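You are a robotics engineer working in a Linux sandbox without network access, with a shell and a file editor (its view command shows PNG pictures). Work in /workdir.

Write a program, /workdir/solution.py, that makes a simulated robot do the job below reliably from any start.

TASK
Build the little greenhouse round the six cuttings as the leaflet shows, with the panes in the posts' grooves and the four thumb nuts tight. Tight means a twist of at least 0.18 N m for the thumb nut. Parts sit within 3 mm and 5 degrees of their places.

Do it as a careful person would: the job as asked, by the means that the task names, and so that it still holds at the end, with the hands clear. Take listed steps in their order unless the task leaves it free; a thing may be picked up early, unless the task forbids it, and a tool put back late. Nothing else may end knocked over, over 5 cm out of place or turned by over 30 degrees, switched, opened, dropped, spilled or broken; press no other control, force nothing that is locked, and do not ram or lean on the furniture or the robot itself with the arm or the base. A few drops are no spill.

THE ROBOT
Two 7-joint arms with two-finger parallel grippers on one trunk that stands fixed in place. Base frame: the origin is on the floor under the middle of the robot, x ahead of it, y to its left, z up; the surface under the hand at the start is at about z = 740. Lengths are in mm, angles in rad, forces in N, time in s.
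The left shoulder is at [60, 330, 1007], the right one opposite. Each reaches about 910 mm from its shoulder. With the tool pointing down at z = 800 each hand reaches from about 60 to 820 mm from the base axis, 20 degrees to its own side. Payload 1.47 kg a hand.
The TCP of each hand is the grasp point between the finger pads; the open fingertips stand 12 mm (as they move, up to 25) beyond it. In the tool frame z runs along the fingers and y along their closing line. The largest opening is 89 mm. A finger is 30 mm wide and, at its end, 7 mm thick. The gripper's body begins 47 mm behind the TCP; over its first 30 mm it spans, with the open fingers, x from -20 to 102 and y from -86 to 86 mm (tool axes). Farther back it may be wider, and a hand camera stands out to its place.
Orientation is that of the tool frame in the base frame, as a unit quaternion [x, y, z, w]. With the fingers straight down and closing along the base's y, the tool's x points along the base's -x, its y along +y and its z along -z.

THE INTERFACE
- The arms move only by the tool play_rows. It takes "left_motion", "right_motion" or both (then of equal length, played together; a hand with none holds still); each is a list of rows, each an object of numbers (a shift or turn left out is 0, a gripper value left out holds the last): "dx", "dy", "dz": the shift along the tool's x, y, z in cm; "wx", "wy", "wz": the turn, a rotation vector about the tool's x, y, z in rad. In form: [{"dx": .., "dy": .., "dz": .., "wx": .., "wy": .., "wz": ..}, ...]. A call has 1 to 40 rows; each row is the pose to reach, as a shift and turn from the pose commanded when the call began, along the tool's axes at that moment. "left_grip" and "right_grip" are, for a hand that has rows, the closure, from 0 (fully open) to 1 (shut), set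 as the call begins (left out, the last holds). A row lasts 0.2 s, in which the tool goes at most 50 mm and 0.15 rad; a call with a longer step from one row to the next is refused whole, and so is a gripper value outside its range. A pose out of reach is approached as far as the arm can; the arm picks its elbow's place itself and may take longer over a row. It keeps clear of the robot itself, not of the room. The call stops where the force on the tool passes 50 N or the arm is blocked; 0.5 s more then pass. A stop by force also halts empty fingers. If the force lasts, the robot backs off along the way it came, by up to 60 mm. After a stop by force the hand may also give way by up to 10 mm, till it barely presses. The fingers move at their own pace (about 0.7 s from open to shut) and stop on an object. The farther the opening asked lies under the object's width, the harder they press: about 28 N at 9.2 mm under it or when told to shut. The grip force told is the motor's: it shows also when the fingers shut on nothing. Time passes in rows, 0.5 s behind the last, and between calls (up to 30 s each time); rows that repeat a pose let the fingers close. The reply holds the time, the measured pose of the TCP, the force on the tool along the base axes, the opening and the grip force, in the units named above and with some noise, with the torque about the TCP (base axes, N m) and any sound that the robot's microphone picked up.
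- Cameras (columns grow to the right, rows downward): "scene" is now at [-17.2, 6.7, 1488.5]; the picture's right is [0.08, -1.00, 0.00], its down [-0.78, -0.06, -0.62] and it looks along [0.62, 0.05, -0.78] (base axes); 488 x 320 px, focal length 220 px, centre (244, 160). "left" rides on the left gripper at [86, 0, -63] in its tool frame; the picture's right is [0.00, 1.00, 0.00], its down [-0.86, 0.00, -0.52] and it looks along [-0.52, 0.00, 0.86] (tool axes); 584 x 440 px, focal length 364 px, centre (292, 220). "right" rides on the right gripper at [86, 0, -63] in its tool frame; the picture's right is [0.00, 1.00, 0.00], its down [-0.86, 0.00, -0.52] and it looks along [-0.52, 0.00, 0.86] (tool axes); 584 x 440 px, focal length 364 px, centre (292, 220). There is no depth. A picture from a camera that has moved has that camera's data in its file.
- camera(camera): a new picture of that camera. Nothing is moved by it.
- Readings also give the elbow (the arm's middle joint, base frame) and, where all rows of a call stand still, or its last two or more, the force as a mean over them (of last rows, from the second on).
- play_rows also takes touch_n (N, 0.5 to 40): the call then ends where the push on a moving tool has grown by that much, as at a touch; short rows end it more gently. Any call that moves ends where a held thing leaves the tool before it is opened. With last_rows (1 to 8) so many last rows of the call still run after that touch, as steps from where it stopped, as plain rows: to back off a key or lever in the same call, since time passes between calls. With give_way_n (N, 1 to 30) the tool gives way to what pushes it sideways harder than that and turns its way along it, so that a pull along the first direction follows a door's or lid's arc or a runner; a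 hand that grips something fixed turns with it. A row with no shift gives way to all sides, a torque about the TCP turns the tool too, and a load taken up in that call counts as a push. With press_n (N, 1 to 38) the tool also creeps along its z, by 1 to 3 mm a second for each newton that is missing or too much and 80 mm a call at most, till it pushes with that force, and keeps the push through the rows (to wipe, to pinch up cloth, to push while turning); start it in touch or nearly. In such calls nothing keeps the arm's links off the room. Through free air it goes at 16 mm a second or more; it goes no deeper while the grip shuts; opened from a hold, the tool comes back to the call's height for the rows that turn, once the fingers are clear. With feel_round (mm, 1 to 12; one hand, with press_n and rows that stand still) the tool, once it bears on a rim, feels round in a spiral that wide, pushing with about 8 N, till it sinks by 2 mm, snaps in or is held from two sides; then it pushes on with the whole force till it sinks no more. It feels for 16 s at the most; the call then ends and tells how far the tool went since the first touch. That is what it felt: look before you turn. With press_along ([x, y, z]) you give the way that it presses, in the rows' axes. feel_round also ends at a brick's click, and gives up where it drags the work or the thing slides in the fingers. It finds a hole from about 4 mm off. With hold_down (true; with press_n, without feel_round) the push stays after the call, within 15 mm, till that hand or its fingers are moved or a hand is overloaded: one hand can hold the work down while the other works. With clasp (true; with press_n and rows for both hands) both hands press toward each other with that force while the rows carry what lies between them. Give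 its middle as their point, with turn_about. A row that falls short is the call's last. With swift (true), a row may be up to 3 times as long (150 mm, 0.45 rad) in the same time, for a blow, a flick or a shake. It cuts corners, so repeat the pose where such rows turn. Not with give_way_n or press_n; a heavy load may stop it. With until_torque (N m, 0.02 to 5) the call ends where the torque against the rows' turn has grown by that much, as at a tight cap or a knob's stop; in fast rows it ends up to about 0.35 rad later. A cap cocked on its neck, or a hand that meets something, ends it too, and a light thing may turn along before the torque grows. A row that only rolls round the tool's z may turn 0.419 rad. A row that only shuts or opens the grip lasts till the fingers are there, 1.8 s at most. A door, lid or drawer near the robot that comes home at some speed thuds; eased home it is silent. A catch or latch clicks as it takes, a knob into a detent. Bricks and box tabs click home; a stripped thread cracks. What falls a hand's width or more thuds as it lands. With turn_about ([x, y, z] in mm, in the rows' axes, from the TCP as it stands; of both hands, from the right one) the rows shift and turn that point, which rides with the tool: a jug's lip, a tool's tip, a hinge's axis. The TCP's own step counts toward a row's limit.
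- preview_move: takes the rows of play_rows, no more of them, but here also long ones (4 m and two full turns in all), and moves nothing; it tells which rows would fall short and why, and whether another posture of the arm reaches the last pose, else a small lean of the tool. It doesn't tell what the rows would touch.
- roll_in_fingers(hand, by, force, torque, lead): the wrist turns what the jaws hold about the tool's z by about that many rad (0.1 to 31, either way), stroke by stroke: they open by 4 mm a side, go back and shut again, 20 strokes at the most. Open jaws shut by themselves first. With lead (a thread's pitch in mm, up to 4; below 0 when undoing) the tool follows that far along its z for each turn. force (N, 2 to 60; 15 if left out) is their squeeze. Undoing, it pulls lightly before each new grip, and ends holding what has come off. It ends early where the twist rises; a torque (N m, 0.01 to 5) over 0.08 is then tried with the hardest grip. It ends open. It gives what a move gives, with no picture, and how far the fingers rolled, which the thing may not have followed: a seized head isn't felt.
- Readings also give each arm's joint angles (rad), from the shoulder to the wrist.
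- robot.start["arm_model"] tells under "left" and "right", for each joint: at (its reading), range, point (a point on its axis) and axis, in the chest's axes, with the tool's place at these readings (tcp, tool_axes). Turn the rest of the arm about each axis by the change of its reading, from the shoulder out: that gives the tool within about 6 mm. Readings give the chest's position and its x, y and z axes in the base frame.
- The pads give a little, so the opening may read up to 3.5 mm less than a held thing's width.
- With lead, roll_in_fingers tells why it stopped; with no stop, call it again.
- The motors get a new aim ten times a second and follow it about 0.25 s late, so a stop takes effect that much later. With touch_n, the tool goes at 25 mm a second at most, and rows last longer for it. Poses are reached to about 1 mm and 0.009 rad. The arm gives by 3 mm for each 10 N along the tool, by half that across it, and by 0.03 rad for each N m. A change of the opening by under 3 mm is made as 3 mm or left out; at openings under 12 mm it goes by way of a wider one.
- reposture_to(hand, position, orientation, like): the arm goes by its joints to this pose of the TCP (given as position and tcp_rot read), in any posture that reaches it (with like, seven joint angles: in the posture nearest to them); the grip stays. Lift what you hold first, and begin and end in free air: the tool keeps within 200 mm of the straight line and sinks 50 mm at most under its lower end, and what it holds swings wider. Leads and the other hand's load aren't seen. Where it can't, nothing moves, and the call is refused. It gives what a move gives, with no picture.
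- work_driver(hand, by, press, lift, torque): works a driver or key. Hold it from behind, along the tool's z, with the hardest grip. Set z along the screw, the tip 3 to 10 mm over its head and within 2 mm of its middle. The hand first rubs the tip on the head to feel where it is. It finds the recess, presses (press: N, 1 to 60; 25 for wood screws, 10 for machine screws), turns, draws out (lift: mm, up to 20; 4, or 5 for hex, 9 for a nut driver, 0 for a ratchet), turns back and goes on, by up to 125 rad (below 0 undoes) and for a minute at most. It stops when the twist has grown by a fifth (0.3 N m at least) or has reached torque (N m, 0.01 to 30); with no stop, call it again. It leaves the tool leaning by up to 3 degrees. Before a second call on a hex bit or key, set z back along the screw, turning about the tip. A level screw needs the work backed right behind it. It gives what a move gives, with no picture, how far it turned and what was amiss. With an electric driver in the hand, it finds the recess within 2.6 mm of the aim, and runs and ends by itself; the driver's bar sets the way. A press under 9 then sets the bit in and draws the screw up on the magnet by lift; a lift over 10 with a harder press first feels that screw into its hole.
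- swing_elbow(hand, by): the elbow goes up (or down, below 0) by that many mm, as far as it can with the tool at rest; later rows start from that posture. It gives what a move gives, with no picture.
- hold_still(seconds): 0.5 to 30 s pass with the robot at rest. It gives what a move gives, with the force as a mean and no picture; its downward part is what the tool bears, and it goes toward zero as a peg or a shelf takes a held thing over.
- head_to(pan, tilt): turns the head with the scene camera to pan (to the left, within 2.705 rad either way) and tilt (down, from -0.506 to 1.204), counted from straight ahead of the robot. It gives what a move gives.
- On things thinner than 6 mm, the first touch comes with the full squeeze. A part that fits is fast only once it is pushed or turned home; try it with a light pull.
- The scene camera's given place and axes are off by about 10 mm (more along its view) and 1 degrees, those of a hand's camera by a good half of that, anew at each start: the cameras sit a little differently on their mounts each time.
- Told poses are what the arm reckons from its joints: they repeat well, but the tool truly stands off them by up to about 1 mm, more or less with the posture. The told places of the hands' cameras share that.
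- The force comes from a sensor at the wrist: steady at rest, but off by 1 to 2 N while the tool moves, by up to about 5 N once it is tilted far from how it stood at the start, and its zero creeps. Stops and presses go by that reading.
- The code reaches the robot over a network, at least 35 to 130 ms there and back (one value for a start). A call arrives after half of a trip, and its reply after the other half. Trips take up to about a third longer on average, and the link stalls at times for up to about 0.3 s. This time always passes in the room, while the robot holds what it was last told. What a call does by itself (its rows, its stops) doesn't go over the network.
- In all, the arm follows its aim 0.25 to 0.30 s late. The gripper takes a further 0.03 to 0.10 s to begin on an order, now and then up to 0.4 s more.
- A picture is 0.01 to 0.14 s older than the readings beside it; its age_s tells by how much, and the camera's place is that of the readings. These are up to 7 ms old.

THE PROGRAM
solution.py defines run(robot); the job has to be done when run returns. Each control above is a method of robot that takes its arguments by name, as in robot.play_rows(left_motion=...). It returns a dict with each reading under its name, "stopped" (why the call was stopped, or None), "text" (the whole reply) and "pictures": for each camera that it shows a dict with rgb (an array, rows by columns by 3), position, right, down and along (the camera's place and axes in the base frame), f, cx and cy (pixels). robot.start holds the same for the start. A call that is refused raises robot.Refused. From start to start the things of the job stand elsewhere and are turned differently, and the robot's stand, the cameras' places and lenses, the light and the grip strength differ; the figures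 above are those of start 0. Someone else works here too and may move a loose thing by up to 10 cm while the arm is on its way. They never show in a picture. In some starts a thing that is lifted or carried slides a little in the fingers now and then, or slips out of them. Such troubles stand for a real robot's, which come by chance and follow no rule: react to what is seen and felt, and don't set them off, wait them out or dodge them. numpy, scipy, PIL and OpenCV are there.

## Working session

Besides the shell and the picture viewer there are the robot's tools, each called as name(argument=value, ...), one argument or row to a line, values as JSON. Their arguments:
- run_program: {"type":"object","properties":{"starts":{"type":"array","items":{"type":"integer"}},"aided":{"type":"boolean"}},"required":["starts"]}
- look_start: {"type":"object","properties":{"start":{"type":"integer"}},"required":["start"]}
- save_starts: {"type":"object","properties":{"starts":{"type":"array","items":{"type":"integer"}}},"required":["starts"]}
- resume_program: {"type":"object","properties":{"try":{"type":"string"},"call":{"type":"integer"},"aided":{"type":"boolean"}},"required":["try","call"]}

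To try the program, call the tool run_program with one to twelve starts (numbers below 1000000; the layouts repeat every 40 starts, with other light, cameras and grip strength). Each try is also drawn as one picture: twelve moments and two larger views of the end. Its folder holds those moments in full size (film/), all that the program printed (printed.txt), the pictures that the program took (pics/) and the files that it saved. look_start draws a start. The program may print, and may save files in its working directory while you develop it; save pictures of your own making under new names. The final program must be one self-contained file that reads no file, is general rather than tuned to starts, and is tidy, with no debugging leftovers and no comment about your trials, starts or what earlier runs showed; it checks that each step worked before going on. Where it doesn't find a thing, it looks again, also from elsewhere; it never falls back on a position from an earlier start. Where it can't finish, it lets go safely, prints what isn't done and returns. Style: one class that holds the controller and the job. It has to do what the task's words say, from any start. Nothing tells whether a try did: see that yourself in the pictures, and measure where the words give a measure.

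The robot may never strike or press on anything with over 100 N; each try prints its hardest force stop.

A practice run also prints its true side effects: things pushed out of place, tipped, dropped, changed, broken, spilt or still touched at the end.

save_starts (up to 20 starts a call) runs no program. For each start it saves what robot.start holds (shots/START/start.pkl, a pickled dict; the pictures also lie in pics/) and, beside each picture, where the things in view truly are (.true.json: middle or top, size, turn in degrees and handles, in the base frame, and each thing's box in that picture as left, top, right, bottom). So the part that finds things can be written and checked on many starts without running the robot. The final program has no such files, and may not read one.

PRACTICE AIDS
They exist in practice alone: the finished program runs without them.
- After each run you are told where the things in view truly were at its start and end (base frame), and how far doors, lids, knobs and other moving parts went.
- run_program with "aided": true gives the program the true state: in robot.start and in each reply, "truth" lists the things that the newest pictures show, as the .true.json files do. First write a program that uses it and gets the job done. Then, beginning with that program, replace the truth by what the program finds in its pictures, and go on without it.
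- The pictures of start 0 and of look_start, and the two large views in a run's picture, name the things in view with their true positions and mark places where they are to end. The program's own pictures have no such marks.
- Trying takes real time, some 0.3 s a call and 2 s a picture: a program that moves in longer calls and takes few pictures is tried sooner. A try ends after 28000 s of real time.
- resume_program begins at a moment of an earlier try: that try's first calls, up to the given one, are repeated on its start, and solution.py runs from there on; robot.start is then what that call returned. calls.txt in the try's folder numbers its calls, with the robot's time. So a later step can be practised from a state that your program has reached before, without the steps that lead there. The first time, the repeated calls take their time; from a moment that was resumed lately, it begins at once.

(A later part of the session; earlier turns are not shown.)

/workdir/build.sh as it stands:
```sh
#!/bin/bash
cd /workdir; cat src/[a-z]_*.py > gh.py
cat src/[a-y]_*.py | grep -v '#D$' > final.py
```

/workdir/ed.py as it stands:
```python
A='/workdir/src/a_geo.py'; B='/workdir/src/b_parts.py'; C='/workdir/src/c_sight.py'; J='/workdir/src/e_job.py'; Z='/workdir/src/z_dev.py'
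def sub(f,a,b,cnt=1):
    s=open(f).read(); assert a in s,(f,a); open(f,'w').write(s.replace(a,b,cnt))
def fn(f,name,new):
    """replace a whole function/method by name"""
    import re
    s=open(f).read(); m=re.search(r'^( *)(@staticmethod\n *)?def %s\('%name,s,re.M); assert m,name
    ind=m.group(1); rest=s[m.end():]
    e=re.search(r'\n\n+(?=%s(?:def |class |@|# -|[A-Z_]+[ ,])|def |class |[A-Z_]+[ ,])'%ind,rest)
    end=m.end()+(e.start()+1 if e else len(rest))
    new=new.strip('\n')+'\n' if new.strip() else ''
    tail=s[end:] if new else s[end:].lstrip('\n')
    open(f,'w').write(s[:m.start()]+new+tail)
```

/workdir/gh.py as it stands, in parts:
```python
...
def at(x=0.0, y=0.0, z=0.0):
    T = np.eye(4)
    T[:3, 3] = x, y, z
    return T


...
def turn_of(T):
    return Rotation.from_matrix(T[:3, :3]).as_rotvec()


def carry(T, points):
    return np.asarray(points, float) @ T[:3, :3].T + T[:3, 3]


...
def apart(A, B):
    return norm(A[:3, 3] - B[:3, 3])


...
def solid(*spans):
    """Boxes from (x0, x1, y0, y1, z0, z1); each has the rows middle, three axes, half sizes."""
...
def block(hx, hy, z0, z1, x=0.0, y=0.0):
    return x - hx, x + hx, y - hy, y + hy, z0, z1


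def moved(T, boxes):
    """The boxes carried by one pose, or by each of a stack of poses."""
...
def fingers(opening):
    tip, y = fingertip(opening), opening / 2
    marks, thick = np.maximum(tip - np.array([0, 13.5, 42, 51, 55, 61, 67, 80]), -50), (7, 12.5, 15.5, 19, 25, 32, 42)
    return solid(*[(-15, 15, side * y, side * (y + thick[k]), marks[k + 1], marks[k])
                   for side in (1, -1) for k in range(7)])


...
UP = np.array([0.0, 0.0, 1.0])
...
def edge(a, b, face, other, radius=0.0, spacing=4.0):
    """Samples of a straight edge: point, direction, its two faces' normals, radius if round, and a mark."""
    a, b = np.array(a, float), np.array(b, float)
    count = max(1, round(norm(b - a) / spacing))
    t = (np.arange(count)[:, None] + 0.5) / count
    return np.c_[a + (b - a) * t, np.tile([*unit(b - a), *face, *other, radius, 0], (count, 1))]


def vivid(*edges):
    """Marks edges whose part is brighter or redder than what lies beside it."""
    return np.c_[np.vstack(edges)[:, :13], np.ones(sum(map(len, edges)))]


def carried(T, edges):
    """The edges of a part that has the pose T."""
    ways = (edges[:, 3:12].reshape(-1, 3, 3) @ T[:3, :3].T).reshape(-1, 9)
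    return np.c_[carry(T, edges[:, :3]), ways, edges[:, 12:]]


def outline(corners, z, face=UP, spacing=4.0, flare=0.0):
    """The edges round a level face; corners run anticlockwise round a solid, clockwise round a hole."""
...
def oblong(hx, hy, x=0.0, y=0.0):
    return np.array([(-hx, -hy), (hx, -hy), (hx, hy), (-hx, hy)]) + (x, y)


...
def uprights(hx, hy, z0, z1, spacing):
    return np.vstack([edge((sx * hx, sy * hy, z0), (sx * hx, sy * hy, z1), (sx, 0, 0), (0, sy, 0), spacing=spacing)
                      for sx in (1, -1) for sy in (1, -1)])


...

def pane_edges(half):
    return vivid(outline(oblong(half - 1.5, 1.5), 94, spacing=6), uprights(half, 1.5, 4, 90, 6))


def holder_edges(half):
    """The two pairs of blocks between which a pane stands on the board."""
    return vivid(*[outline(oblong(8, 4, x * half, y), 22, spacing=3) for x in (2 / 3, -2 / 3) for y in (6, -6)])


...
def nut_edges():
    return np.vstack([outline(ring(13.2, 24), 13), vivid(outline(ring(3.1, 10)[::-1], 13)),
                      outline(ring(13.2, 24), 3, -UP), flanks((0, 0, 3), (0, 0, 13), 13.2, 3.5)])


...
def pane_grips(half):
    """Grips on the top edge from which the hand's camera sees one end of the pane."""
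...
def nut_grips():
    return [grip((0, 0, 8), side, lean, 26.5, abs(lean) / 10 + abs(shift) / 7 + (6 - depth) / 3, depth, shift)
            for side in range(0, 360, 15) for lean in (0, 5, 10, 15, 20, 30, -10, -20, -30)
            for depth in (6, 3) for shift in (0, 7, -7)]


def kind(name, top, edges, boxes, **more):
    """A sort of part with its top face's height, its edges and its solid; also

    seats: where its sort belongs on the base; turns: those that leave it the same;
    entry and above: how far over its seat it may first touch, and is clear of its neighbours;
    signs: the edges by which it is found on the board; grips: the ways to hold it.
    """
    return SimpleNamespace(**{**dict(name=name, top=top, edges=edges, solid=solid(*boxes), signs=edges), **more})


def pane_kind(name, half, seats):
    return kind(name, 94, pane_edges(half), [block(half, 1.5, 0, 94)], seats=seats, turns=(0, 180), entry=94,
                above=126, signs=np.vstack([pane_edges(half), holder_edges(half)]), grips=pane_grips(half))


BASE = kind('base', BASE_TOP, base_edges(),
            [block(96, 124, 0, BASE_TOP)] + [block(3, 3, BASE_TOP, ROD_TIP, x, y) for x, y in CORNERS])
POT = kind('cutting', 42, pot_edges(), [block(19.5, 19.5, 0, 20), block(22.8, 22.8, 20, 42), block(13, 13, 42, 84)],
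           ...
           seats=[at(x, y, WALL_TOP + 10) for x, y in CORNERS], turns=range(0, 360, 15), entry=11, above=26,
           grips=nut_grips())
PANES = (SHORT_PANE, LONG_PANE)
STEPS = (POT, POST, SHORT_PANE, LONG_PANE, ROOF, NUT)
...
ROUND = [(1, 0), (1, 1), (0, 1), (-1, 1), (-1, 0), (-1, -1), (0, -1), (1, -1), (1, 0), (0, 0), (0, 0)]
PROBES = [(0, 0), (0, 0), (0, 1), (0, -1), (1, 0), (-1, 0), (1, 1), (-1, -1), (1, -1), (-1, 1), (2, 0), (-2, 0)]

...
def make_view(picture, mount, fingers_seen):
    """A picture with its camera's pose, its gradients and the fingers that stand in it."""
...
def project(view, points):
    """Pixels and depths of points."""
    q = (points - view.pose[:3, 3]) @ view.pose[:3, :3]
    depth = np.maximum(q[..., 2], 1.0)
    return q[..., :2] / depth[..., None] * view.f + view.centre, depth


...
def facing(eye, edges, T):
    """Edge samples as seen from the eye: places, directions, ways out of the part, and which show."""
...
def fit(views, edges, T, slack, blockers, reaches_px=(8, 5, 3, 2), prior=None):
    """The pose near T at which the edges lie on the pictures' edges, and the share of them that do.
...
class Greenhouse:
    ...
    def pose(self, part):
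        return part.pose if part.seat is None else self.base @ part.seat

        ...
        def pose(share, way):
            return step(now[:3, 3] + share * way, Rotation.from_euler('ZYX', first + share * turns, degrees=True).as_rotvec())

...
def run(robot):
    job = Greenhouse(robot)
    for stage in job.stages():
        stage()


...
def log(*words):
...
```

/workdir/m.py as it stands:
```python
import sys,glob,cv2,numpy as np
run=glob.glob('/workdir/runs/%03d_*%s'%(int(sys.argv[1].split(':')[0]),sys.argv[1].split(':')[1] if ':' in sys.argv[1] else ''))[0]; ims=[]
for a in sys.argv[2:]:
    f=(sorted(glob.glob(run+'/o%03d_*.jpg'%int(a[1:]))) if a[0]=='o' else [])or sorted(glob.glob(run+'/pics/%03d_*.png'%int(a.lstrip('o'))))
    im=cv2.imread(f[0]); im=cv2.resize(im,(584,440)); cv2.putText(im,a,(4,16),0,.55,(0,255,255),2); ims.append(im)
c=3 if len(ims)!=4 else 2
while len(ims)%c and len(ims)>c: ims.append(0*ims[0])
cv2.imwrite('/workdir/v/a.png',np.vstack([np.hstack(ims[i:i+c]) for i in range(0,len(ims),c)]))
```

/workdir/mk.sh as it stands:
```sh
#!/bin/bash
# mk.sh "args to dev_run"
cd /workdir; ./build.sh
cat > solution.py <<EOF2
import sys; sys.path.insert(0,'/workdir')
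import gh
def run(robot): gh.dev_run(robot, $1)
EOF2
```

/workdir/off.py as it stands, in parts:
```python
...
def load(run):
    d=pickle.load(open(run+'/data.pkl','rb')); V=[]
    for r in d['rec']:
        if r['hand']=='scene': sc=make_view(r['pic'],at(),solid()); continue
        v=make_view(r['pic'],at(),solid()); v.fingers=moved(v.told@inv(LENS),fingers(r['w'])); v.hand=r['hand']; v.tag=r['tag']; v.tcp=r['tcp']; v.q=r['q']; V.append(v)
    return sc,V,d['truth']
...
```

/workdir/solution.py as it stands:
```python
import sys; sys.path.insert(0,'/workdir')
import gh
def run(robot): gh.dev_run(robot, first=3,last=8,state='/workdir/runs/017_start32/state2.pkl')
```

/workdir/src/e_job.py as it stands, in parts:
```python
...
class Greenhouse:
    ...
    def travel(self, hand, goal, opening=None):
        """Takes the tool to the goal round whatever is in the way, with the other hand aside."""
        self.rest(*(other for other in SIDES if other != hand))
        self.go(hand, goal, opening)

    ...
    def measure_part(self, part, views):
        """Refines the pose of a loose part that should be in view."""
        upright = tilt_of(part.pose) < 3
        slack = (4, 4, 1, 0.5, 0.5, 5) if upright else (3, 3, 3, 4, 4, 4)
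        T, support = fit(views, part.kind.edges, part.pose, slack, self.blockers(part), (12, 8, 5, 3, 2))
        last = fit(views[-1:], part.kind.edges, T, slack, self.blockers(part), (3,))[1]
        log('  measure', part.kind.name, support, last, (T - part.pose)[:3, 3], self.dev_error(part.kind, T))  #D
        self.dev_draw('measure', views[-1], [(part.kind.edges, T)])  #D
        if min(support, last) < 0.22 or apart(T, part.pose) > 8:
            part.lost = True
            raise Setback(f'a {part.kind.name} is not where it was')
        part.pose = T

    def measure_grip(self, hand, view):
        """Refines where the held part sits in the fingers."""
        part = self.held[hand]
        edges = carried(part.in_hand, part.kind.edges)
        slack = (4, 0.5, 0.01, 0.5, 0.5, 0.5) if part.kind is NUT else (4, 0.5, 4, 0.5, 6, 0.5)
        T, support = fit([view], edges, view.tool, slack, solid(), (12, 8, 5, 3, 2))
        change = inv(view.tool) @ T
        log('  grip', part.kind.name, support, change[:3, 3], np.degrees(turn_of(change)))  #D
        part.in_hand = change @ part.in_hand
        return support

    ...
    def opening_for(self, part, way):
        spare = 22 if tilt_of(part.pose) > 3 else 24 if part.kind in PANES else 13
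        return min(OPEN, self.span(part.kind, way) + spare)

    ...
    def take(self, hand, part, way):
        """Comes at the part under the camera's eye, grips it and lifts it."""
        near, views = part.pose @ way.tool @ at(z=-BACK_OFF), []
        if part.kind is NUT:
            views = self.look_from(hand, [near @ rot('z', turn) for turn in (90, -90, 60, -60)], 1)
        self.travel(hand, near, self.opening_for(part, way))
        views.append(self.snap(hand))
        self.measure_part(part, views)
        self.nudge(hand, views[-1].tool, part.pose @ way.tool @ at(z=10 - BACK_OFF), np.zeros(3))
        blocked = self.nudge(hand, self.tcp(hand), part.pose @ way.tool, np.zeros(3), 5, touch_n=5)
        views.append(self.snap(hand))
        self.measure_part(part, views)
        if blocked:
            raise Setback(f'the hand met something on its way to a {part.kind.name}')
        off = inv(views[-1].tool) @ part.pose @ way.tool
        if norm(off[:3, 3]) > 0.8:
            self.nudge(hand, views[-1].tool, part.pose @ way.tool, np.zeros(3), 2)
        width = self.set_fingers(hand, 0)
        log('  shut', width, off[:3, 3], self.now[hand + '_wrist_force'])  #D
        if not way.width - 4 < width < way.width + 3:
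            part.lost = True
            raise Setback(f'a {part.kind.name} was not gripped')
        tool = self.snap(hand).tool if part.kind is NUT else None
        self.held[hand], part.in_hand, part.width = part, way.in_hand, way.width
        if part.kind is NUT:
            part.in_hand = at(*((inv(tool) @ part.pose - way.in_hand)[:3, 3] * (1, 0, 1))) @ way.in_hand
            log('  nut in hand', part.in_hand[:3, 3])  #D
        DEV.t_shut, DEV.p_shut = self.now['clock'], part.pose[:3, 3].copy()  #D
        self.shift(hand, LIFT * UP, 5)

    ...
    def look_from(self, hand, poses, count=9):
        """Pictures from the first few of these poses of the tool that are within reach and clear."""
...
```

```bash
cd /workdir && d=runs/020_start32; grep -E 'move|enter|touched|press|SLIP|TRUE|SETB|rolled|rod|nut|Error' $d/log.txt | cut -c1-120 | head -120
```

```text
177 289s move post left seat 0.84 0.00 [-135.31 340.7 0.2] [75.49 102.75 16.38]
190 311s  enter None 7.50 [0.1, 0.1, -0.2] [-0.01, 0.03, -0.01]
191 318s  touched touch@30 5.51 [-0.3, -0.1, 0.8]
192 320s  press 0 5.51 [0. 0. 0.] [0.1, 0.2, 2.9]
193 325s  press 2 0.50 [0. 0.4 -5.] [-0.6, 0.5, 2.3]
196 328s move post left seat 0.84 0.00 [-134.29 281.03 1.06] [-75.06 103. 16.7]
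210 348s  enter None 7.63 [0.3, -0.1, -0.4] [0.02, 0.06, -0.01]
211 355s  touched touch@30 4.97 [-0.8, 0.3, 0.1]
212 357s  press 0 4.97 [0. -0.2 0.] [-1.0, 0.6, 2.7]
213 362s  press 2 -0.02 [0.1 -0.1 -5.] [-2.4, 0.1, 0.7]
216 365s move post right seat 0.85 0.00 [-135.3 219.1 0.82] [-74.93 -102.93 17.71]
232 392s  enter None 7.93 [0.4, -0.2, -0.2] [0.01, 0.06, 0.0]
233 398s  touched touch@30 4.77 [0.7, -1.0, -0.4]
234 400s  press 0 2.27 [-0.3 0.1 -2.5] [0.4, -3.3, 1.0]
237 403s move post left seat 3.38 1.00 [-134.51 403.02 -0.15] [74.81 -103.16 16.88]
252 428s  enter None 7.16 [0.6, 0.0, 0.0] [0.02, 0.12, 0.01]
253 435s  touched touch@30 -0.36 [0.0, 0.2, 0.6]
254 437s  press 0 -0.36 [0. 0. 0.] [0.3, 0.6, 2.2]
257 440s move short pane right seat 1.06 0.06 [-15.8 -297.9 -0.57] [-0.23 -102.95 22.23]
278 472s  enter touch@7 1.85 [0.1, -0.4, 0.0] [0.07, 0.11, 0.0]
284 478s  enter touch@6 0.91 [0.1, -0.4, 0.3] [0.05, 0.13, -0.02]
290 484s  enter touch@6 1.33 [0.0, -0.2, 0.1] [0.03, 0.1, -0.01]
298 491s  enter touch@4 -2.10 [0.3, -0.4, 0.9] [0.06, 0.06, -0.01]
306 497s  enter touch@4 -1.41 [0.5, -0.2, 0.3] [0.02, 0.08, -0.02]
312 502s  enter touch@5 -1.14 [0.5, -0.6, 0.5] [0.07, 0.09, -0.01]
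319 508s  enter touch@5 -0.78 [0.3, -0.4, 0.3] [0.06, 0.06, -0.01]
327 515s  enter touch@5 -1.23 [0.2, -0.5, 0.8] [0.07, 0.04, -0.01]
333 520s  enter touch@7 0.70 [1.2, -0.8, 0.9] [0.01, -0.04, 0.03]
341 528s  enter touch@5 0.92 [0.4, -0.2, 0.0] [0.09, 0.1, -0.02]
349 537s  enter touch@9 4.76 [3.1, -0.5, 0.5] [0.07, -0.19, 0.0]
355 542s  enter touch@6 -0.15 [0.5, -0.6, 0.5] [0.08, 0.09, -0.02]
356 543s SETBACK a short pane does not go into its seat
    self.work_off(lambda: self.loose(sort), lambda: self.next_move(self.loose(sort), self.free_seats(sort)))
    self.carry_out(move)
```

```bash
cd /workdir && d=runs/020_start32; sed -n '/move short/,/^284/p' $d/log.txt | cut -c1-120; python3 m.py 20:32 o272 o276 o347 o353
```

```text
257 440s move short pane right seat 1.06 0.06 [-15.8 -297.9 -0.57] [-0.23 -102.95 22.23]
260 448s  measure short pane 0.78 0.78 [-0.06 -2.01 0.09] err [-0.3 -1.2 -1.1] yaw -0 tilt 0/0
263 453s  measure short pane 0.61 0.63 [-0.26 -0.75 0.2] err [-0.4 -2. -0.9] yaw 0 tilt 0/0
265 455s  shut 2.90 [0.91 -0.16 -1.29] [1.0, -0.1, 0.3]
272 466s  grip short pane 0.72 [-0.64 -0.07 -1.38] [0.17 -3.13 0.18]
272 466s  base 0.61 [-0.1 1.6 0.92] [565.45 -34.59 749.27] -0.21
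272 466s  groove 0.65 [-0.34 -0.1 -0.23]
272 466s  groove 0.75 [-0.33 0.02 0.09]
272 466s  off [5.29 0.72 126.36] [0.12 -3.19 -0.08]
274 468s  grip short pane 0.75 [0.16 -0.04 -1.61] [0.11 -1.03 0.05]
274 468s  base 0.62 [0.11 -0.05 0.08] [565.56 -34.64 749.35] -0.28
274 468s  groove 0.65 [-0.33 0.01 -0.19]
274 468s  groove 0.76 [-0.23 0.23 0.07]
274 468s  off [1.34 -0.27 99.48] [0.05 -1.13 -0.16]
276 469s  grip short pane 0.73 [0.34 0. -0.58] [-0.03 0.39 0.02]
276 469s  base 0.62 [-0.04 0.03 -0.01] [565.52 -34.61 749.34] -0.27
276 469s  groove 0.65 [-0.29 0.02 -0.16]
276 469s  groove 0.76 [-0.31 0.26 0.13]
276 469s  off [-1.43 -0.18 99.21] [0.07 0.26 -0.28]
278 472s  enter touch@7 1.85 [0.1, -0.4, 0.0] [0.07, 0.11, 0.0]
280 474s  grip short pane 0.82 [-0.05 0. -0.66] [0.02 -0.65 -0.01]
280 474s  base 0.62 [-0.01 0.09 -0.01] [565.52 -34.53 749.33] -0.24
280 474s  groove 0.66 [-0.33 -0.03 -0.16]
280 474s  groove 0.78 [-0.24 0.18 0.11]
280 474s  off [1.31 -0.22 98.66] [0.04 -0.89 -0.36]
282 475s  grip short pane 0.78 [0.21 0.01 -0.49] [0. 0.16 0.01]
282 475s  base 0.62 [0. -0.08 0.03] [565.52 -34.61 749.36] -0.28
282 475s  groove 0.65 [-0.3 0.02 -0.17]
282 475s  groove 0.75 [-0.24 0.26 0.1]
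282 475s  off [-0.76 -0.16 98.19] [0.04 0.28 0.28]
284 478s  enter touch@6 0.91 [0.1, -0.4, 0.3] [0.05, 0.13, -0.02]
```

View /workdir/v/a.png

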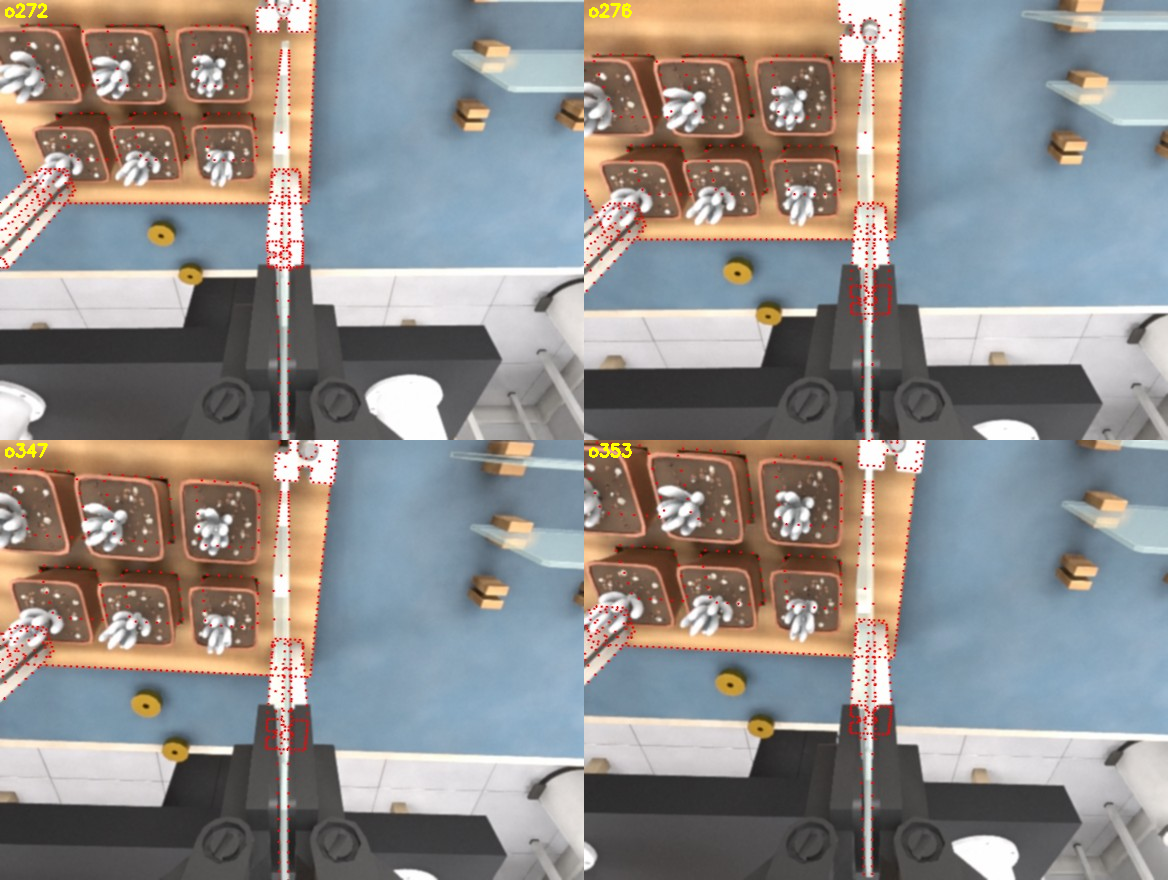

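```bash
cd /workdir && cat > z.py <<'EOF'
import sys,glob,cv2,numpy as np,pickle
def views(run):
    out=[]
    with open(glob.glob('/workdir/runs/%s*/views.pkl'%run)[0],'rb') as f:
        while True:
            try: out.append(pickle.load(f))
            except EOFError: return out
def pics(run):
    d=glob.glob('/workdir/runs/%s*'%run)[0]
    return sorted(p for p in glob.glob(d+'/pics/*.png') if 'scene' not in p and not p.split('/')[-1].startswith('000'))
if __name__=='__main__':
    V=views('020_start32'); P=pics('020_start32'); print(len(V),len(P),P[:3],[v['n'] for v in V[:3]])
EOF
python3 z.py; ls runs/020_start32/pics | head -5; head -c 600 runs/020_start32/calls.txt; grep -n -m3 camera runs/020_start32/calls.txt | cut -c1-100; tail -2 runs/020_start32/calls.txt | cut -c1-100; ls runs/020_start32/pics | tail -3
```

```text
57 58 ['/workdir/runs/020_start32/pics/210_right.png', '/workdir/runs/020_start32/pics/213_left.png', '/workdir/runs/020_start32/pics/216_left.png'] [180, 183, 187]
210_right.json
210_right.png
213_left.json
213_left.png
216_left.json
1 4.6 s play_rows
2 6.5 s play_rows
3 11.3 s play_rows
4 13.2 s play_rows
5 14.4 s head_to
6 14.5 s camera
7 18.1 s play_rows
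8 18.3 s camera
9 22.1 s play_rows
10 22.3 s camera
11 24.8 s play_rows
12 24.9 s camera
13 28.8 s play_rows
14 28.9 s camera
15 31.4 s play_rows
16 31.6 s camera
17 36.2 s play_rows
18 36.3 s camera
19 38.3 s play_rows
20 38.5 s camera
21 40.4 s play_rows
22 40.5 s camera
23 42.4 s play_rows
24 42.5 s camera
25 44.4 s play_rows
26 44.5 s camera
27 47.4 s play_rows
28 50.5 s play_rows
29 50.6 s camera
30 54.5 s play_rows
31 54.6 s camera
32 57.1 s play_rows
33 57.2 s ca6:6 14.5 s camera
8:8 18.3 s camera
10:10 22.3 s camera
355 542.3 s play_rows
356 543.3 s play_rows
395_right.png
397_right.json
397_right.png
```

```bash
cd /workdir && df -h . | tail -1 && cat > z.py <<'EOF'
import sys,glob,cv2,numpy as np,pickle,json
from types import SimpleNamespace
import gh
from gh import *
KIND={k.name:k for k in STEPS}
def rundir(run):
    a,b=(run.split(':')+[''])[:2]; return glob.glob('/workdir/runs/%03d_*%s'%(int(a),b))[0]
def load(run):
    d=rundir(run); V=[]
    with open(d+'/views.pkl','rb') as f:
        while True:
            try: V.append(pickle.load(f))
            except EOFError: break
    P=sorted(p for p in glob.glob(d+'/pics/*.png') if 'scene' not in p and not p.split('/')[-1].startswith('000'))[-len(V):]
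    for v,p in zip(V,P): v['file']=p
    return {v['n']:v for v in V}
def view_of(v):
    rgb=cv2.imread(v['file'])[:,:,::-1]; j=json.load(open(v['file'][:-3]+'json'))
    j=dict(j); j['rgb']=rgb
    for a,b in (('focal','f'),):
        if a in j: j[b]=j[a]
    w=make_view(j,at(),solid()); w.pose=v['pose']; w.tool=v['tool']; w.fingers=moved(w.tool,fingers(v['w'])); w.raw=rgb; w.rec=v
    return w
def crop(w,centre,half,zoom,items=(),pts=()):
    cx,cy=np.round(centre).astype(int); hx,hy=half
    im=cv2.warpAffine(np.ascontiguousarray(w.raw),np.array([[zoom,0,(hx-cx+0.5)*zoom-0.5],[0,zoom,(hy-cy+0.5)*zoom-0.5]],float),(2*hx*zoom,2*hy*zoom),flags=cv2.INTER_CUBIC)
    allp=[(p,(0,255,0)) for p in pts]
    for edges,T in items:
        P,_,_,s=facing(w.pose[:3,3],edges,T); allp+=[(p,(255,0,0)) for p in P[s]]
    for p,c in allp:
        u=(project(w,np.array(p,float))[0]-[cx-hx,cy-hy]+0.5)*zoom-0.5
        if abs(u).max()<3000: cv2.circle(im,tuple(np.round(u*16).astype(int).tolist()),20,c,-1,cv2.LINE_AA,4)
    return im
def sheet(ims,c=4,name='a'):
    ims=list(ims)
    while len(ims)%c and len(ims)>c: ims.append(0*ims[0])
    cv2.imwrite('/workdir/v/%s.png'%name,np.vstack([np.hstack(ims[i:i+c]) for i in range(0,len(ims),c)])[:,:,::-1])
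EOF
cat runs/020_start32/pics/397_right.json; cat > t.py <<'EOF'
from z import *
V=load('20:32'); print([n for n in V if 257<n<280])
ims=[]
for n in (260,263,268,270,272,276):
    if n not in V: continue
    w=view_of(V[n]); 
    if V[n]['held']: T=w.tool@V[n]['held'][1]
    else: T=min((p[1] for p in V[n]['parts'] if p[0]=='short pane'),key=lambda T:apart(T,w.tool))
    e=max(([s*67.5,0,0] for s in (1,-1)),key=lambda e:carry(inv(w.tool)@T,e)[0])
    a,b=carry(T,e),carry(T,np.array(e)+[0,0,94])
    ims.append(np.vstack([crop(w,project(w,p)[0],(22,22),6,pts=[a,b]) for p in (a,b)]))
sheet(ims,6)
EOF
python3 t.py
```

```text
/dev/vda        252G  4.0G   78G   5% /
{"position": [651.0, -128.7, 1019.2], "right": [0.0539, -0.9985, 0.0032], "down": [-0.8057, -0.0416, 0.5909], "along": [-0.5899, -0.0343, -0.8067], "f": 364.4, "cx": 292.0, "cy": 220.0, "age_s": 0.03}[260, 263, 268, 270, 272, 274, 276]
```

View /workdir/v/a.png

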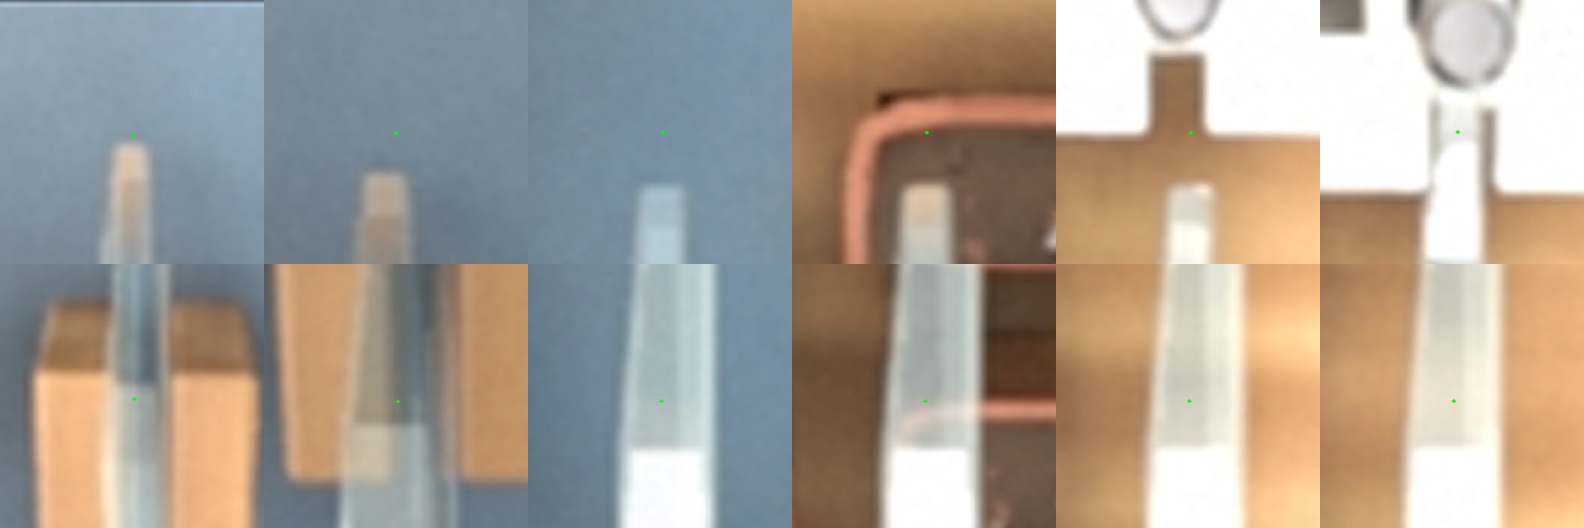

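```bash
cd /workdir && cat > e1.py <<'EOF'
from ed import *
fn(B,'pane_edges','''
def pane_corners(half):
    """The short edges across a pane's corners, which tell its place when it is seen edge-on."""
    return np.vstack([edge((side * half, -0.6, z), (side * half, 0.6, z), (side, 0, 0), UP, spacing=0.3)
                      for side in (1, -1) for z in (3, 94)])


def pane_edges(half):
    return vivid(outline(oblong(half - 1.5, 1.5), 94, spacing=6)[:], uprights(half, 1.5, 4, 90, 6))
''')
sub(B,"94, spacing=6)[:], up","94, spacing=6), up")
sub(B,'''    return vivid(outline(oblong(half - 1.5, 1.5), 94, spacing=6), uprights(half, 1.5, 4, 90, 6))''',
'''    return vivid(*[edge((2 - half, side * 1.5, 94), (half - 2, side * 1.5, 94), UP, (0, side, 0), spacing=6)
                   for side in (1, -1)], uprights(half, 1.5, 4, 90, 6))''')
sub(B,'''    return SimpleNamespace(**{**dict(name=name, top=top, edges=edges, solid=solid(*boxes), signs=edges), **more})''',
'''    usual = dict(signs=edges, held=[(edges, (4, 0.5, 4, 0.5, 6, 0.5))])
    return SimpleNamespace(name=name, top=top, edges=edges, solid=solid(*boxes), **{**usual, **more})''')
sub(B,'''    signs: the edges by which it is found on the board; grips: the ways to hold it.''','''    signs: the edges by which it is found on the board; grips: the ways to hold it;
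    held: the edges by which it is measured in the fingers, each with the slack that they settle.''')
fn(B,'pane_kind','''
def pane_kind(name, half, seats):
    edges, corners = pane_edges(half), pane_corners(half)
    return kind(name, 94, np.vstack([edges, corners]), [block(half, 1.5, 0, 94)], seats=seats, turns=(0, 180),
                entry=95, above=127, signs=np.vstack([edges, holder_edges(half)]), grips=pane_grips(half),
                held=[(corners, (2, 0.01, 2, 0.01, 3, 0.01)), (edges, (0.01, 0.5, 0.01, 0.5, 0.01, 0.5))])
''')
sub(B,"           grips=nut_grips())","           grips=nut_grips(), held=[(nut_edges(), (4, 0.5, 0.01, 0.5, 0.5, 0.5))])")
fn(J,'measure_grip','''
    def measure_grip(self, hand, view):
        """Refines where the held part sits in the fingers."""
        part = self.held[hand]
        for edges, slack in part.kind.held:
            T, support = fit([view], carried(part.in_hand, edges), view.tool, slack, solid(), (12, 8, 5, 3, 2))
            change = inv(view.tool) @ T
            log('  grip', part.kind.name, support, change[:3, 3], np.degrees(turn_of(change)))  #D
            part.in_hand = change @ part.in_hand
''')
sub(J,'''        self.travel(hand, near, self.opening_for(part, way))
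''','''        if part.kind in PANES:
            views = self.look_from(hand, [near @ at(y=side) for side in (50, -50)], 1)
        self.travel(hand, near, self.opening_for(part, way))
''')
sub(J,"slack = (4, 4, 1, 0.5, 0.5, 5) if upright","slack = (4, 4, 0.5, 0.5, 0.2, 5) if upright")
sub(B,"PROBES = [(0, 0), (0, 0), (0, 1), (0, -1), (1, 0), (-1, 0), (1, 1), (-1, -1), (1, -1), (-1, 1), (2, 0), (-2, 0)]",
"PROBES = [(0, 0), (0, 0), (1, 0), (-1, 0), (0, 1), (0, -1), (2, 0), (-2, 0), (1, 1), (-1, -1), (1, -1), (-1, 1)]")
EOF
python3 e1.py; grep '== stage' runs/020_start32/log.txt; ./mk.sh "first=4,last=8,state='/workdir/runs/020_start32/state3.pkl'"
```

```text
257 440s == stage 3 done; cpu 2
```

resume_program(
  try="020_start32",
  call=257,
  aided=true,
)

```text
start 32: the program ran to its end; ended at 1444 s after 252 calls; force stops 0; side effects: none; picture: runs/021_start32/film.png
truly, at the start (base frame, mm): cocoon cutting middle [412.0, -206.0, 791.0], turned -74.0 degrees; cocoon cutting middle [385.0, -291.0, 791.0], turned -36.0 degrees; cocoon cutting middle [378.0, -466.0, 791.0], turned 148.0 degrees; cocoon cutting middle [584.0, -219.0, 791.0], turned 37.0 degrees; cocoon cutting middle [481.0, -282.0, 791.0], turned -124.0 degrees; cocoon cutting middle [457.0, -450.0, 791.0], turned -44.0 degrees; corner post middle [430.0, 370.0, 799.0], turned 0.0 degrees; corner post middle [430.0, 308.0, 799.0], turned -180.0 degrees; corner post middle [430.0, 246.0, 799.0], turned -90.0 degrees; corner post middle [430.0, 184.0, 799.0], turned 90.0 degrees; long pane middle [685.0, -335.0, 796.0], turned -90.0 degrees; long pane middle [640.0, -335.0, 796.0], turned -90.0 degrees; short pane middle [595.0, -335.0, 796.0], turned -90.0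 degrees; short pane middle [550.0, -335.0, 796.0], turned -90.0 degrees; greenhouse roof middle [597.0, 301.0, 765.0], turned 9.0 degrees; thumb nut middle [651.0, 153.0, 755.0], turned -74.0 degrees
truly, at the end (base frame, mm): cocoon cutting middle [535.0, -93.0, 805.0], turned -90.0 degrees; cocoon cutting middle [597.0, -93.0, 805.0], turned -90.0 degrees; cocoon cutting middle [597.0, 23.0, 805.0], turned 90.0 degrees; cocoon cutting middle [534.0, 22.0, 805.0], turned 0.0 degrees; cocoon cutting middle [535.0, -34.0, 805.0], turned 0.0 degrees; corner post middle [491.0, 69.0, 816.0], turned -90.0 degrees; corner post middle [491.0, -137.0, 816.0], turned 0.0 degrees; long pane middle [641.0, -36.0, 818.0], turned 90.0 degrees; long pane middle [491.0, -35.0, 818.0], turned 90.0 degrees; greenhouse roof middle [567.0, -36.0, 882.0], turned 90.0 degrees; thumb nut middle [491.0, -137.0, 882.0], turned -103.0 degrees; thumb nut middle [491.0, 69.0, 882.0], turned -15.0 degrees; thumb nut middle [641.0, -138.0, 882.0], turned 50.0 degrees; thumb nut middle [641.0, 68.0, 882.0], turned -129.0 degrees; tube end middle [395.0, -619.0, 755.0], turned 48.0 degrees; tube end middle [483.0, -619.0, 755.0], turned 48.0 degrees
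Setback: a thumb nut slipped out
ok
```

```bash
cd /workdir && d=runs/021_start32; grep -E 'move|enter|touched|press|SLIP|TRUE|SETB|rolled|rod|nut|Error|grip|measure|off' $d/log.txt | cut -c1-120 | head -130
```

```text
257 440s move short pane right seat 1.06 0.06 [-15.8 -297.9 -0.57] [-0.23 -102.95 22.23]
262 450s  measure short pane 0.64 0.70 [0.09 0.1 0.48] err [-0.2 1. -0.7] yaw -0 tilt 0/0
265 454s  measure short pane 0.63 0.66 [-0. -0.03 0.06] err [-0.2 1. -0.7] yaw -0 tilt 0/0
274 468s  grip short pane 0.26 [1.69 0. 0.41] [0. -0.76 -0.]
274 468s  grip short pane 0.71 [-0. -0.06 -0.] [-0.01 -0. 0.12]
274 468s  off [-0.99 2.68 124.24] [0.29 -0.54 -0.04]
276 470s  grip short pane 0.26 [-0.03 -0. -0.] [0. -0.1 -0.]
276 470s  grip short pane 0.74 [-0. 0.01 0.] [0.16 -0. 0.04]
276 470s  off [0.39 -1.18 99.63] [-0.35 -0.21 -0.03]
278 471s  grip short pane 0.36 [-0.02 -0. -0.01] [0. 0.01 0.]
278 471s  grip short pane 0.66 [-0. -0.1 0.] [0.09 0. 0.07]
278 471s  off [0.12 -0.22 98.72] [0.05 -0.22 -0.13]
279 474s  enter None 9.04 [0.5, -0.2, -0.2] [0.03, 0.09, -0.01]
280 479s  touched None -0.53 [-0.7, -0.8, 6.2]
281 481s  press 0 -0.54 [0.1 -0.1 0.] [0.5, -0.5, 2.8]
284 484s move short pane right seat 1.07 0.00 [28.91 -299.49 -1.74] [0.47 102.98 22.11]
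288 489s  measure short pane 0.65 0.70 [0.69 0.03 0.17] err [0.4 0.9 -0.9] yaw -0 tilt 0/0
291 493s  measure short pane 0.65 0.73 [-0.24 -0.08 0.49] err [0.1 0.8 -0.4] yaw -0 tilt 0/0
297 503s  grip short pane 0.28 [1.15 -0. 0.27] [0. -0.51 -0.]
297 503s  grip short pane 0.65 [-0. 0.03 -0.] [-0.15 -0. 0.06]
297 503s  off [0.06 -0.36 126.48] [0.16 -0.6 -0.05]
299 508s  enter None 9.75 [0.5, -0.5, -0.5] [0.06, 0.09, 0.0]
300 513s  touched None 0.25 [-1.2, -1.6, 6.3]
301 515s  press 0 0.25 [0.1 -0.2 0.] [0.5, -0.5, 2.8]
304 518s move long pane right seat 1.52 0.44 [74.01 -299.05 -1.8] [-74.95 0.26 22.16]
308 523s  measure long pane 0.63 0.71 [0.97 -0.73 1.26] err [0.6 0.8 -0.2] yaw -0 tilt 0/0
311 527s  measure long pane 0.65 0.79 [-0.22 -0.65 0.54] err [0.4 0. 0.4] yaw -0 tilt 0/0
320 542s  grip long pane 0.35 [0.34 -0. 0.05] [0. -0.23 -0.]
320 542s  grip long pane 0.83 [-0. 0.05 -0.] [-0. 0. 0.06]
320 542s  off [-1.4 0.3 126.71] [-0.05 -0.24 -0.08]
322 544s  grip long pane 0.35 [0.01 0. 0.] [-0. -0.07 0.]
322 544s  grip long pane 0.74 [0. 0.04 -0.] [-0. 0. -0.04]
322 544s  off [-0.09 -0.03 98.94] [-0.06 -0.35 -0.03]
324 548s  enter None 9.31 [0.5, -0.3, -0.7] [0.05, 0.1, 0.0]
325 554s  touched None -0.21 [-0.5, -1.0, 6.2]
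326 555s  press 0 -0.21 [-0.5 -1. 0.] [0.4, 0.1, 2.8]
329 558s move long pane right seat 1.55 0.44 [118.58 -299.32 -1.66] [74.96 -0.28 22.13]
334 566s  measure long pane 0.57 0.74 [0.82 -0.1 0.92] err [0.2 0.6 -0.2] yaw 0 tilt 0/0
337 570s  measure long pane 0.62 0.75 [-0.11 -0.36 0.46] err [0.1 0.2 0.3] yaw -0 tilt 0/0
345 584s  grip long pane 0.33 [0.06 -0. 0.] [-0. 0.21 0.]
345 584s  grip long pane 0.76 [-0. 0.01 -0.] [-0. 0. 0.09]
345 584s  off [-1.74 1.48 126.82] [0.54 0.57 0.43]
347 586s  grip long pane 0.34 [-0.05 -0. -0.] [-0. -0.23 0.]
347 586s  grip long pane 0.90 [-0. -0.04 -0.] [-0. 0. 0.03]
347 586s  off [0.34 0.35 99.29] [-0.05 -0.2 -0.05]
348 589s  enter None 9.72 [0.3, -0.5, 0.1] [0.08, 0.06, -0.01]
349 594s  touched None 0.88 [0.4, -1.0, 6.6]
350 596s  press 0 0.88 [-0.1 0. 0.] [0.9, -0.7, 2.6]
353 599s move roof left seat 1.44 0.00 [31.31 334.11 -0.41] [-0.13 -0.01 117.]
362 613s  measure roof 0.87 0.87 [-1. 1.05 -0.14] err [-0.5 -0.8 0.1] yaw 0 tilt 0/0
365 617s  measure roof 0.81 0.72 [-0.03 0.03 -0.08] err [-0.5 -0.7 0.1] yaw 0 tilt 0/0
370 626s  grip roof 0.81 [-0.37 0.1 -0.1] [0.03 -0.08 -0.02]
370 626s  off [-0.37 0.7 34.96] [-0.14 0.42 -0.01]
372 628s  grip roof 0.80 [0. 0.02 -0.] [0.01 -0.02 -0.01]
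372 628s  off [-0.26 -0.62 25.22] [-0.15 -0.1 0.01]
374 631s  enter None 8.20 [0.4, -0.4, -2.3] [0.07, 0.08, -0.01]
375 633s  touched None -0.30 [-0.6, 0.8, 3.1]
376 635s  press 0 -0.40 [-0.2 0.1 -0.1] [0.9, -0.1, -0.1]
379 638s move thumb nut left seat 2.32 0.00 [-201.3 5.41 0.95] [-74.87 103.61 126.59]
384 652s  measure thumb nut 0.86 0.88 [-0.88 0.51 -0.04] err far
387 656s  measure thumb nut 0.78 0.69 [0.14 0.04 -0.33] err far
390 658s  nut in hand [0.23 0. 27.05]
395 668s  grip thumb nut 0.60 [0.35 -0.12 0.] [-0.02 0.14 -0.]
395 668s  rod 0.47 [0.84 0.54 -0.]
395 668s  off [-0.17 0.87 26.2] [-0.12 0.4 -0.]
397 669s  grip thumb nut 0.60 [-0.01 -0.02 0.] [-0.06 0.08 -0.]
397 669s  rod 0.00 [0. 0. 0.]
397 669s  off [-0.14 -0.95 15.64] [-0.28 -0.29 -0.]
399 670s  grip thumb nut 0.61 [-0.02 -0.03 0.] [-0.04 0.05 -0.]
399 670s  rod 0.00 [0. 0. 0.]
399 670s  off [0.77 -0.28 14.56] [0.02 0.13 -0.]
401 673s  touched touch@4 6.17 [0.1, -0.7, -0.2]
402 675s  press 0 6.17 [0. 0. 0.] [-0.3, 0.0, 1.7]
403 737s  rolled None 2.58 , 1.0, 0.0], [0.0, 0.0, 1.0]]
fingers rolled: 18.5
404 797s  rolled None -0.93 1.0, 0.0], [0.0, 0.0, 1.0]]
fingers rolled: 15.708
405 831s  rolled the twist at the wrist rose to the torque asked for -1.52 gers rolled: 4.294
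407 833s move thumb nut left seat 2.54 0.00 [84.95 188.61 0.43] [-74.85 -102.74 127.3]
411 842s  measure thumb nut 0.84 0.83 [-0.36 0.3 0.1] err [-0.3 -1. 1.] yaw 0 tilt 0/0
414 846s  measure thumb nut 0.79 0.68 [-0.03 0.07 0.29] err [-0.3 -0.9 1.3] yaw -0 tilt 0/0
416 848s  nut in hand [-0.42 0. 26.99]
421 858s  grip thumb nut 0.64 [-0.12 -0.07 -0.] [-0.08 0.02 0.]
421 858s  rod 0.69 [0.08 -0.02 -0.]
421 858s  off [1. -3.34 27.66] [-0.43 0.02 0.]
423 859s  grip thumb nut 0.64 [-0.01 -0.02 -0.] [-0.1 0.03 0.]
423 859s  rod 0.00 [0. 0. 0.]
423 859s  off [0.17 0.54 15.01] [0.04 0.43 0.]
425 862s  touched touch@4 6.46 [0.7, -0.2, -0.5]
426 864s  press 0 6.46 [0. 0. 0.] [-0.3, 0.9, 2.3]
427 926s  rolled None 2.87 1.0, 0.0], [0.0, 0.0, 1.0]]
fingers rolled: 18.85
428 986s  rolled None -0.03 1.0, 0.0], [0.0, 0.0, 1.0]]
fingers rolled: 15.708
429 1020s  rolled the twist at the wrist rose to the torque asked for -0.55 ngers rolled: 3.84
431 1022s move thumb nut left seat 2.66 0.00 [-172.53 -107.95 1.27] [75.71 102.34 127.12]
435 1031s  measure thumb nut 0.80 0.87 [0.06 -0.26 0.29] err far
438 1035s  measure thumb nut 0.77 0.68 [-0.04 0.04 0.2] err far
441 1038s  nut in hand [0.23 0. 26.63]
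446 1047s  grip thumb nut 0.60 [0.12 -0. -0.] [-0.03 0.01 -0.]
446 1047s  rod 0.75 [-0.02 0.36 -0.]
446 1047s  off [0.37 -1.09 26.69] [-0.23 0.04 0.]
448 1049s  grip thumb nut 0.60 [-0.03 -0.03 -0.] [-0.03 -0.03 -0.]
448 1049s  rod 0.00 [0. 0. 0.]
448 1049s  off [-0.05 0.4 14.04] [-0.2 0.09 -0.]
450 1052s  touched touch@4 6.36 [0.8, -0.3, -0.4]
451 1054s  press 0 6.36 [0. -0.1 0.] [-1.3, 1.7, 2.5]
452 1115s  rolled None 3.16 , 1.0, 0.0], [0.0, 0.0, 1.0]]
fingers rolled: 18.5
453 1175s  rolled None 0.66 1.0, 0.0], [0.0, 0.0, 1.0]]
fingers rolled: 15.882
454 1209s  rolled the twist at the wrist rose to the torque asked for -0.44 gers rolled: 3.857
456 1211s move thumb nut left park 4.91 2.25 [-141.73 24.8 1.37] [-174.56 31.83 0.85]
460 1219s  measure thumb nut 0.78 0.82 [-0.52 0.66 0.05] err far
463 1223s  measure thumb nut 0.76 0.69 [-0.04 0.05 0.05] err far
466 1226s  nut in hand [2.11 0. 29.22]
468 1228s  stop play_rows stopped in row 16 (left hand): the held thing left the tool; the commanded pose is now the mea
468 1232s SLIP thumb nut [390.34 -3.69 798.86] since 6.20 from [422.34 -10.08 749.62]
468 1232s SETBACK a thumb nut slipped out
477 1245s TRUE []
483 1250s  add thumb nut 0.79 True [-173.51 31.66 1.16] 0.02 err far
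483 1250s move thumb nut right seat 2.55 0.00 [-173.51 31.66 1.16] [74.84 -103.35 126.81]
487 1258s  measure thumb nut 0.76 0.79 [-0.48 -0.1 -0.92] err far
490 1262s  measure thumb nut 0.76 0.72 [0.23 -0.17 -0.87] err far
493 1265s  nut in hand [0.07 0. 26.93]
498 1276s  grip thumb nut 0.71 [-0.39 -0.04 -0.] [-0.06 -0.04 -0.]
498 1276s  rod 0.58 [-0.24 -0.04 -0.]
498 1276s  off [-0.29 -0.91 25.96] [0.25 -0.01 0.]
500 1278s  grip thumb nut 0.71 [0.03 -0.01 -0.] [-0.06 -0.01 -0.]
500 1278s  rod 0.00 [0. 0. 0.]
```

```bash
cd /workdir
cat lay.py | head -30; cat sim.py; ls /tmp/01*pkl | wc -l; ls shots | wc -l
```

```text
import json,glob,numpy as np
def things(s):
    out=[]
    for f in glob.glob(f'shots/{s}/pics/*.true.json'):
        for t in json.load(open(f))['things']:
            if not any(o['name']==t['name'] and np.linalg.norm(np.subtract(o['centre'],t['centre']))<3 for o in out): out.append(t)
    return out
if __name__=='__main__':
  for s in range(40):
    T=things(s); X0,Y0=max([t['centre'][:2] for t in T if 'post' in t['name']],key=lambda c:c[1]); xb,yb=X0+135,Y0-405
    o=[]
    for t in T:
        if 'cutting' in t['name']:
            c=t['centre']; d=min(np.hypot(c[0]-60,c[1]-330),np.hypot(c[0]-60,c[1]+330))
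            o.append('(%d,%d y%d%s%s)'%(c[0]-xb,c[1]-yb,(t['yaw']+45)%90-45,' t%d'%t['tilt'] if t['tilt'] else '',' D%d'%d if d>705 else ''))
    print(s,int(xb),int(yb),' '.join(o))
import sys,time,gh
from gh import *
from lay import things
class Fake(Greenhouse):
    def __init__(s,n):
        s.T={h:at(330,500*SIDES[h],1080)@DOWN for h in SIDES}
        super().__init__(SimpleNamespace(start={})); s.out=[]
        T=things(n); X0,Y0=max([t['centre'][:2] for t in T if 'post' in t['name']],key=lambda c:c[1]); xb,yb=X0+135,Y0-405
        s.base=s.base_home=at(xb,yb,749); low=np.array([xb-202,yb-450.]); high=np.array([xb+300,yb+450.]); s.board=low,high
        beside = [(low[0], high[0], y, y + way * 400, TABLE_Z, TABLE_Z + height) for way, rim in ((-1, low[1]), (1, high[1])) for y, height in ((rim + 95 * way, 68), (rim + 120 * way, 110))]
        s.fixtures=joined(furniture(low,high),moved(at(xb+152,yb,749)@rot('y',20),solid((-2,150,-212,212,-20,235))))
        for t in T:
            k=[k for k in STEPS if k.name in t['name']]
            if not k: continue
            k=k[0]; y=t['yaw']; r=(y+45)%90-45
            R=rot('z',y-90*(k is ROOF))
            if t['tilt']: R=rot('y',-t['tilt']) if k is NUT else rot('z',r)@rot('x',t['tilt']) if t['tilt']>45 else rot('x',t['tilt'])@rot('z',r)
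            P=at(*t['centre'])@R@at(z=-t['size'][2]/2)
            if not t['tilt']: P[2,3]=749
            s.parts.append(SimpleNamespace(kind=k,pose=P,seat=None,lost=False,in_hand=None,width=None))
            if k in PANES: s.fixtures=joined(s.fixtures,moved(P,solid(*[block(8,10,0,22,q*k.solid[0,4,0]*2/3) for q in (1,-1)])))
        while len(s.loose(NUT))<4:
            P=at(xb+s.random.uniform(-190,100),yb+s.random.uniform(-440,440),749) if len(s.loose(NUT))<3 else at(xb+s.random.uniform(-20,100),yb-s.random.uniform(150,190),749)
            if gap(moved(at(z=3)@P,NUT.solid),s.obstacles())>2.9 and gap(moved(P,NUT.solid),joined(s.solids(),moved(s.base,BASE.solid)))>12: s.parts.append(SimpleNamespace(kind=NUT,pose=P,seat=None,lost=False,in_hand=None,width=None))
        s.out.append('%d (%d,%d)'%(n,xb,yb))
    def tcp(s,h): return s.T[h]
    def roll(s,h): return arm_state(h,s.T[h])[2][0]
    def play(s,h,poses,start=None,opening=None,**k):
        if opening: s.opening[h]=opening
        s.T[h]=list(poses)[-1]
    def regroup(s,t): raise t
    def next_move(s,a,b):
        if len(s.out)>22: raise Setback('loop')
        return super().next_move(a,b)
    def carry_out(s,m):
        h,p,w,g=m.hand,m.part,m.way,m.goal
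        s.travel(h,p.pose@w.tool@at(z=-BACK_OFF),s.opening_for(p,w)); sk=np.degrees(norm(turn_of(w.in_hand@w.tool)))
        s.T[h]=at(z=LIFT)@p.pose@w.tool; s.held[h],p.in_hand,p.width=p,w.in_hand,w.width
        s.travel(h,at(z=g.above)@g.pose@inv(w.in_hand)); s.held[h]=None; p.seat=g.seat; p.pose=g.pose
        s.T[h]=g.pose@inv(w.in_hand)@at(z=-BACK_OFF); s.opening[h]=w.width+RELEASE
        if g.seat is None or m.cost>6 or abs(w.lean)>15 or sk>1 or p.kind in PANES+(ROOF,):
            s.out.append('%s%s%s%d%s:%.0f'%({'cutting':'c','post':'p','short pane':'S','long pane':'L','roof':'R','thumb nut':'n'}[p.kind.name],'*' if g.seat is None else '',h[0],w.lean,'~%d'%round(sk) if sk>1 else '',m.cost))
    def draw_base(s,goal):
        h,w=s.pinch_for(goal); s.out.append('drag%d'%apart(goal,s.base)); 
        if gap(moved([at(z=3)@goal,at(z=3,x=(goal-s.base)[0,3]/2)@s.base],BASE.solid),s.solids(*[p for p in s.parts if p.seat is not None]))<3: s.out.append('HIT!')
        s.base=goal
gh.log=lambda *a:None
def main():
  for n in (map(int,sys.argv[1:]) if sys.argv[1:] else range(40)):
    j=Fake(n); t=time.time()
    try:
        for st in j.stages()[1:-1]: st()
    except Setback as e: j.out.append('FAIL '+str(e))
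    print(' '.join(j.out),'%.0fs'%(time.time()-t),flush=True)
if __name__=='__main__': main()
10
40
```

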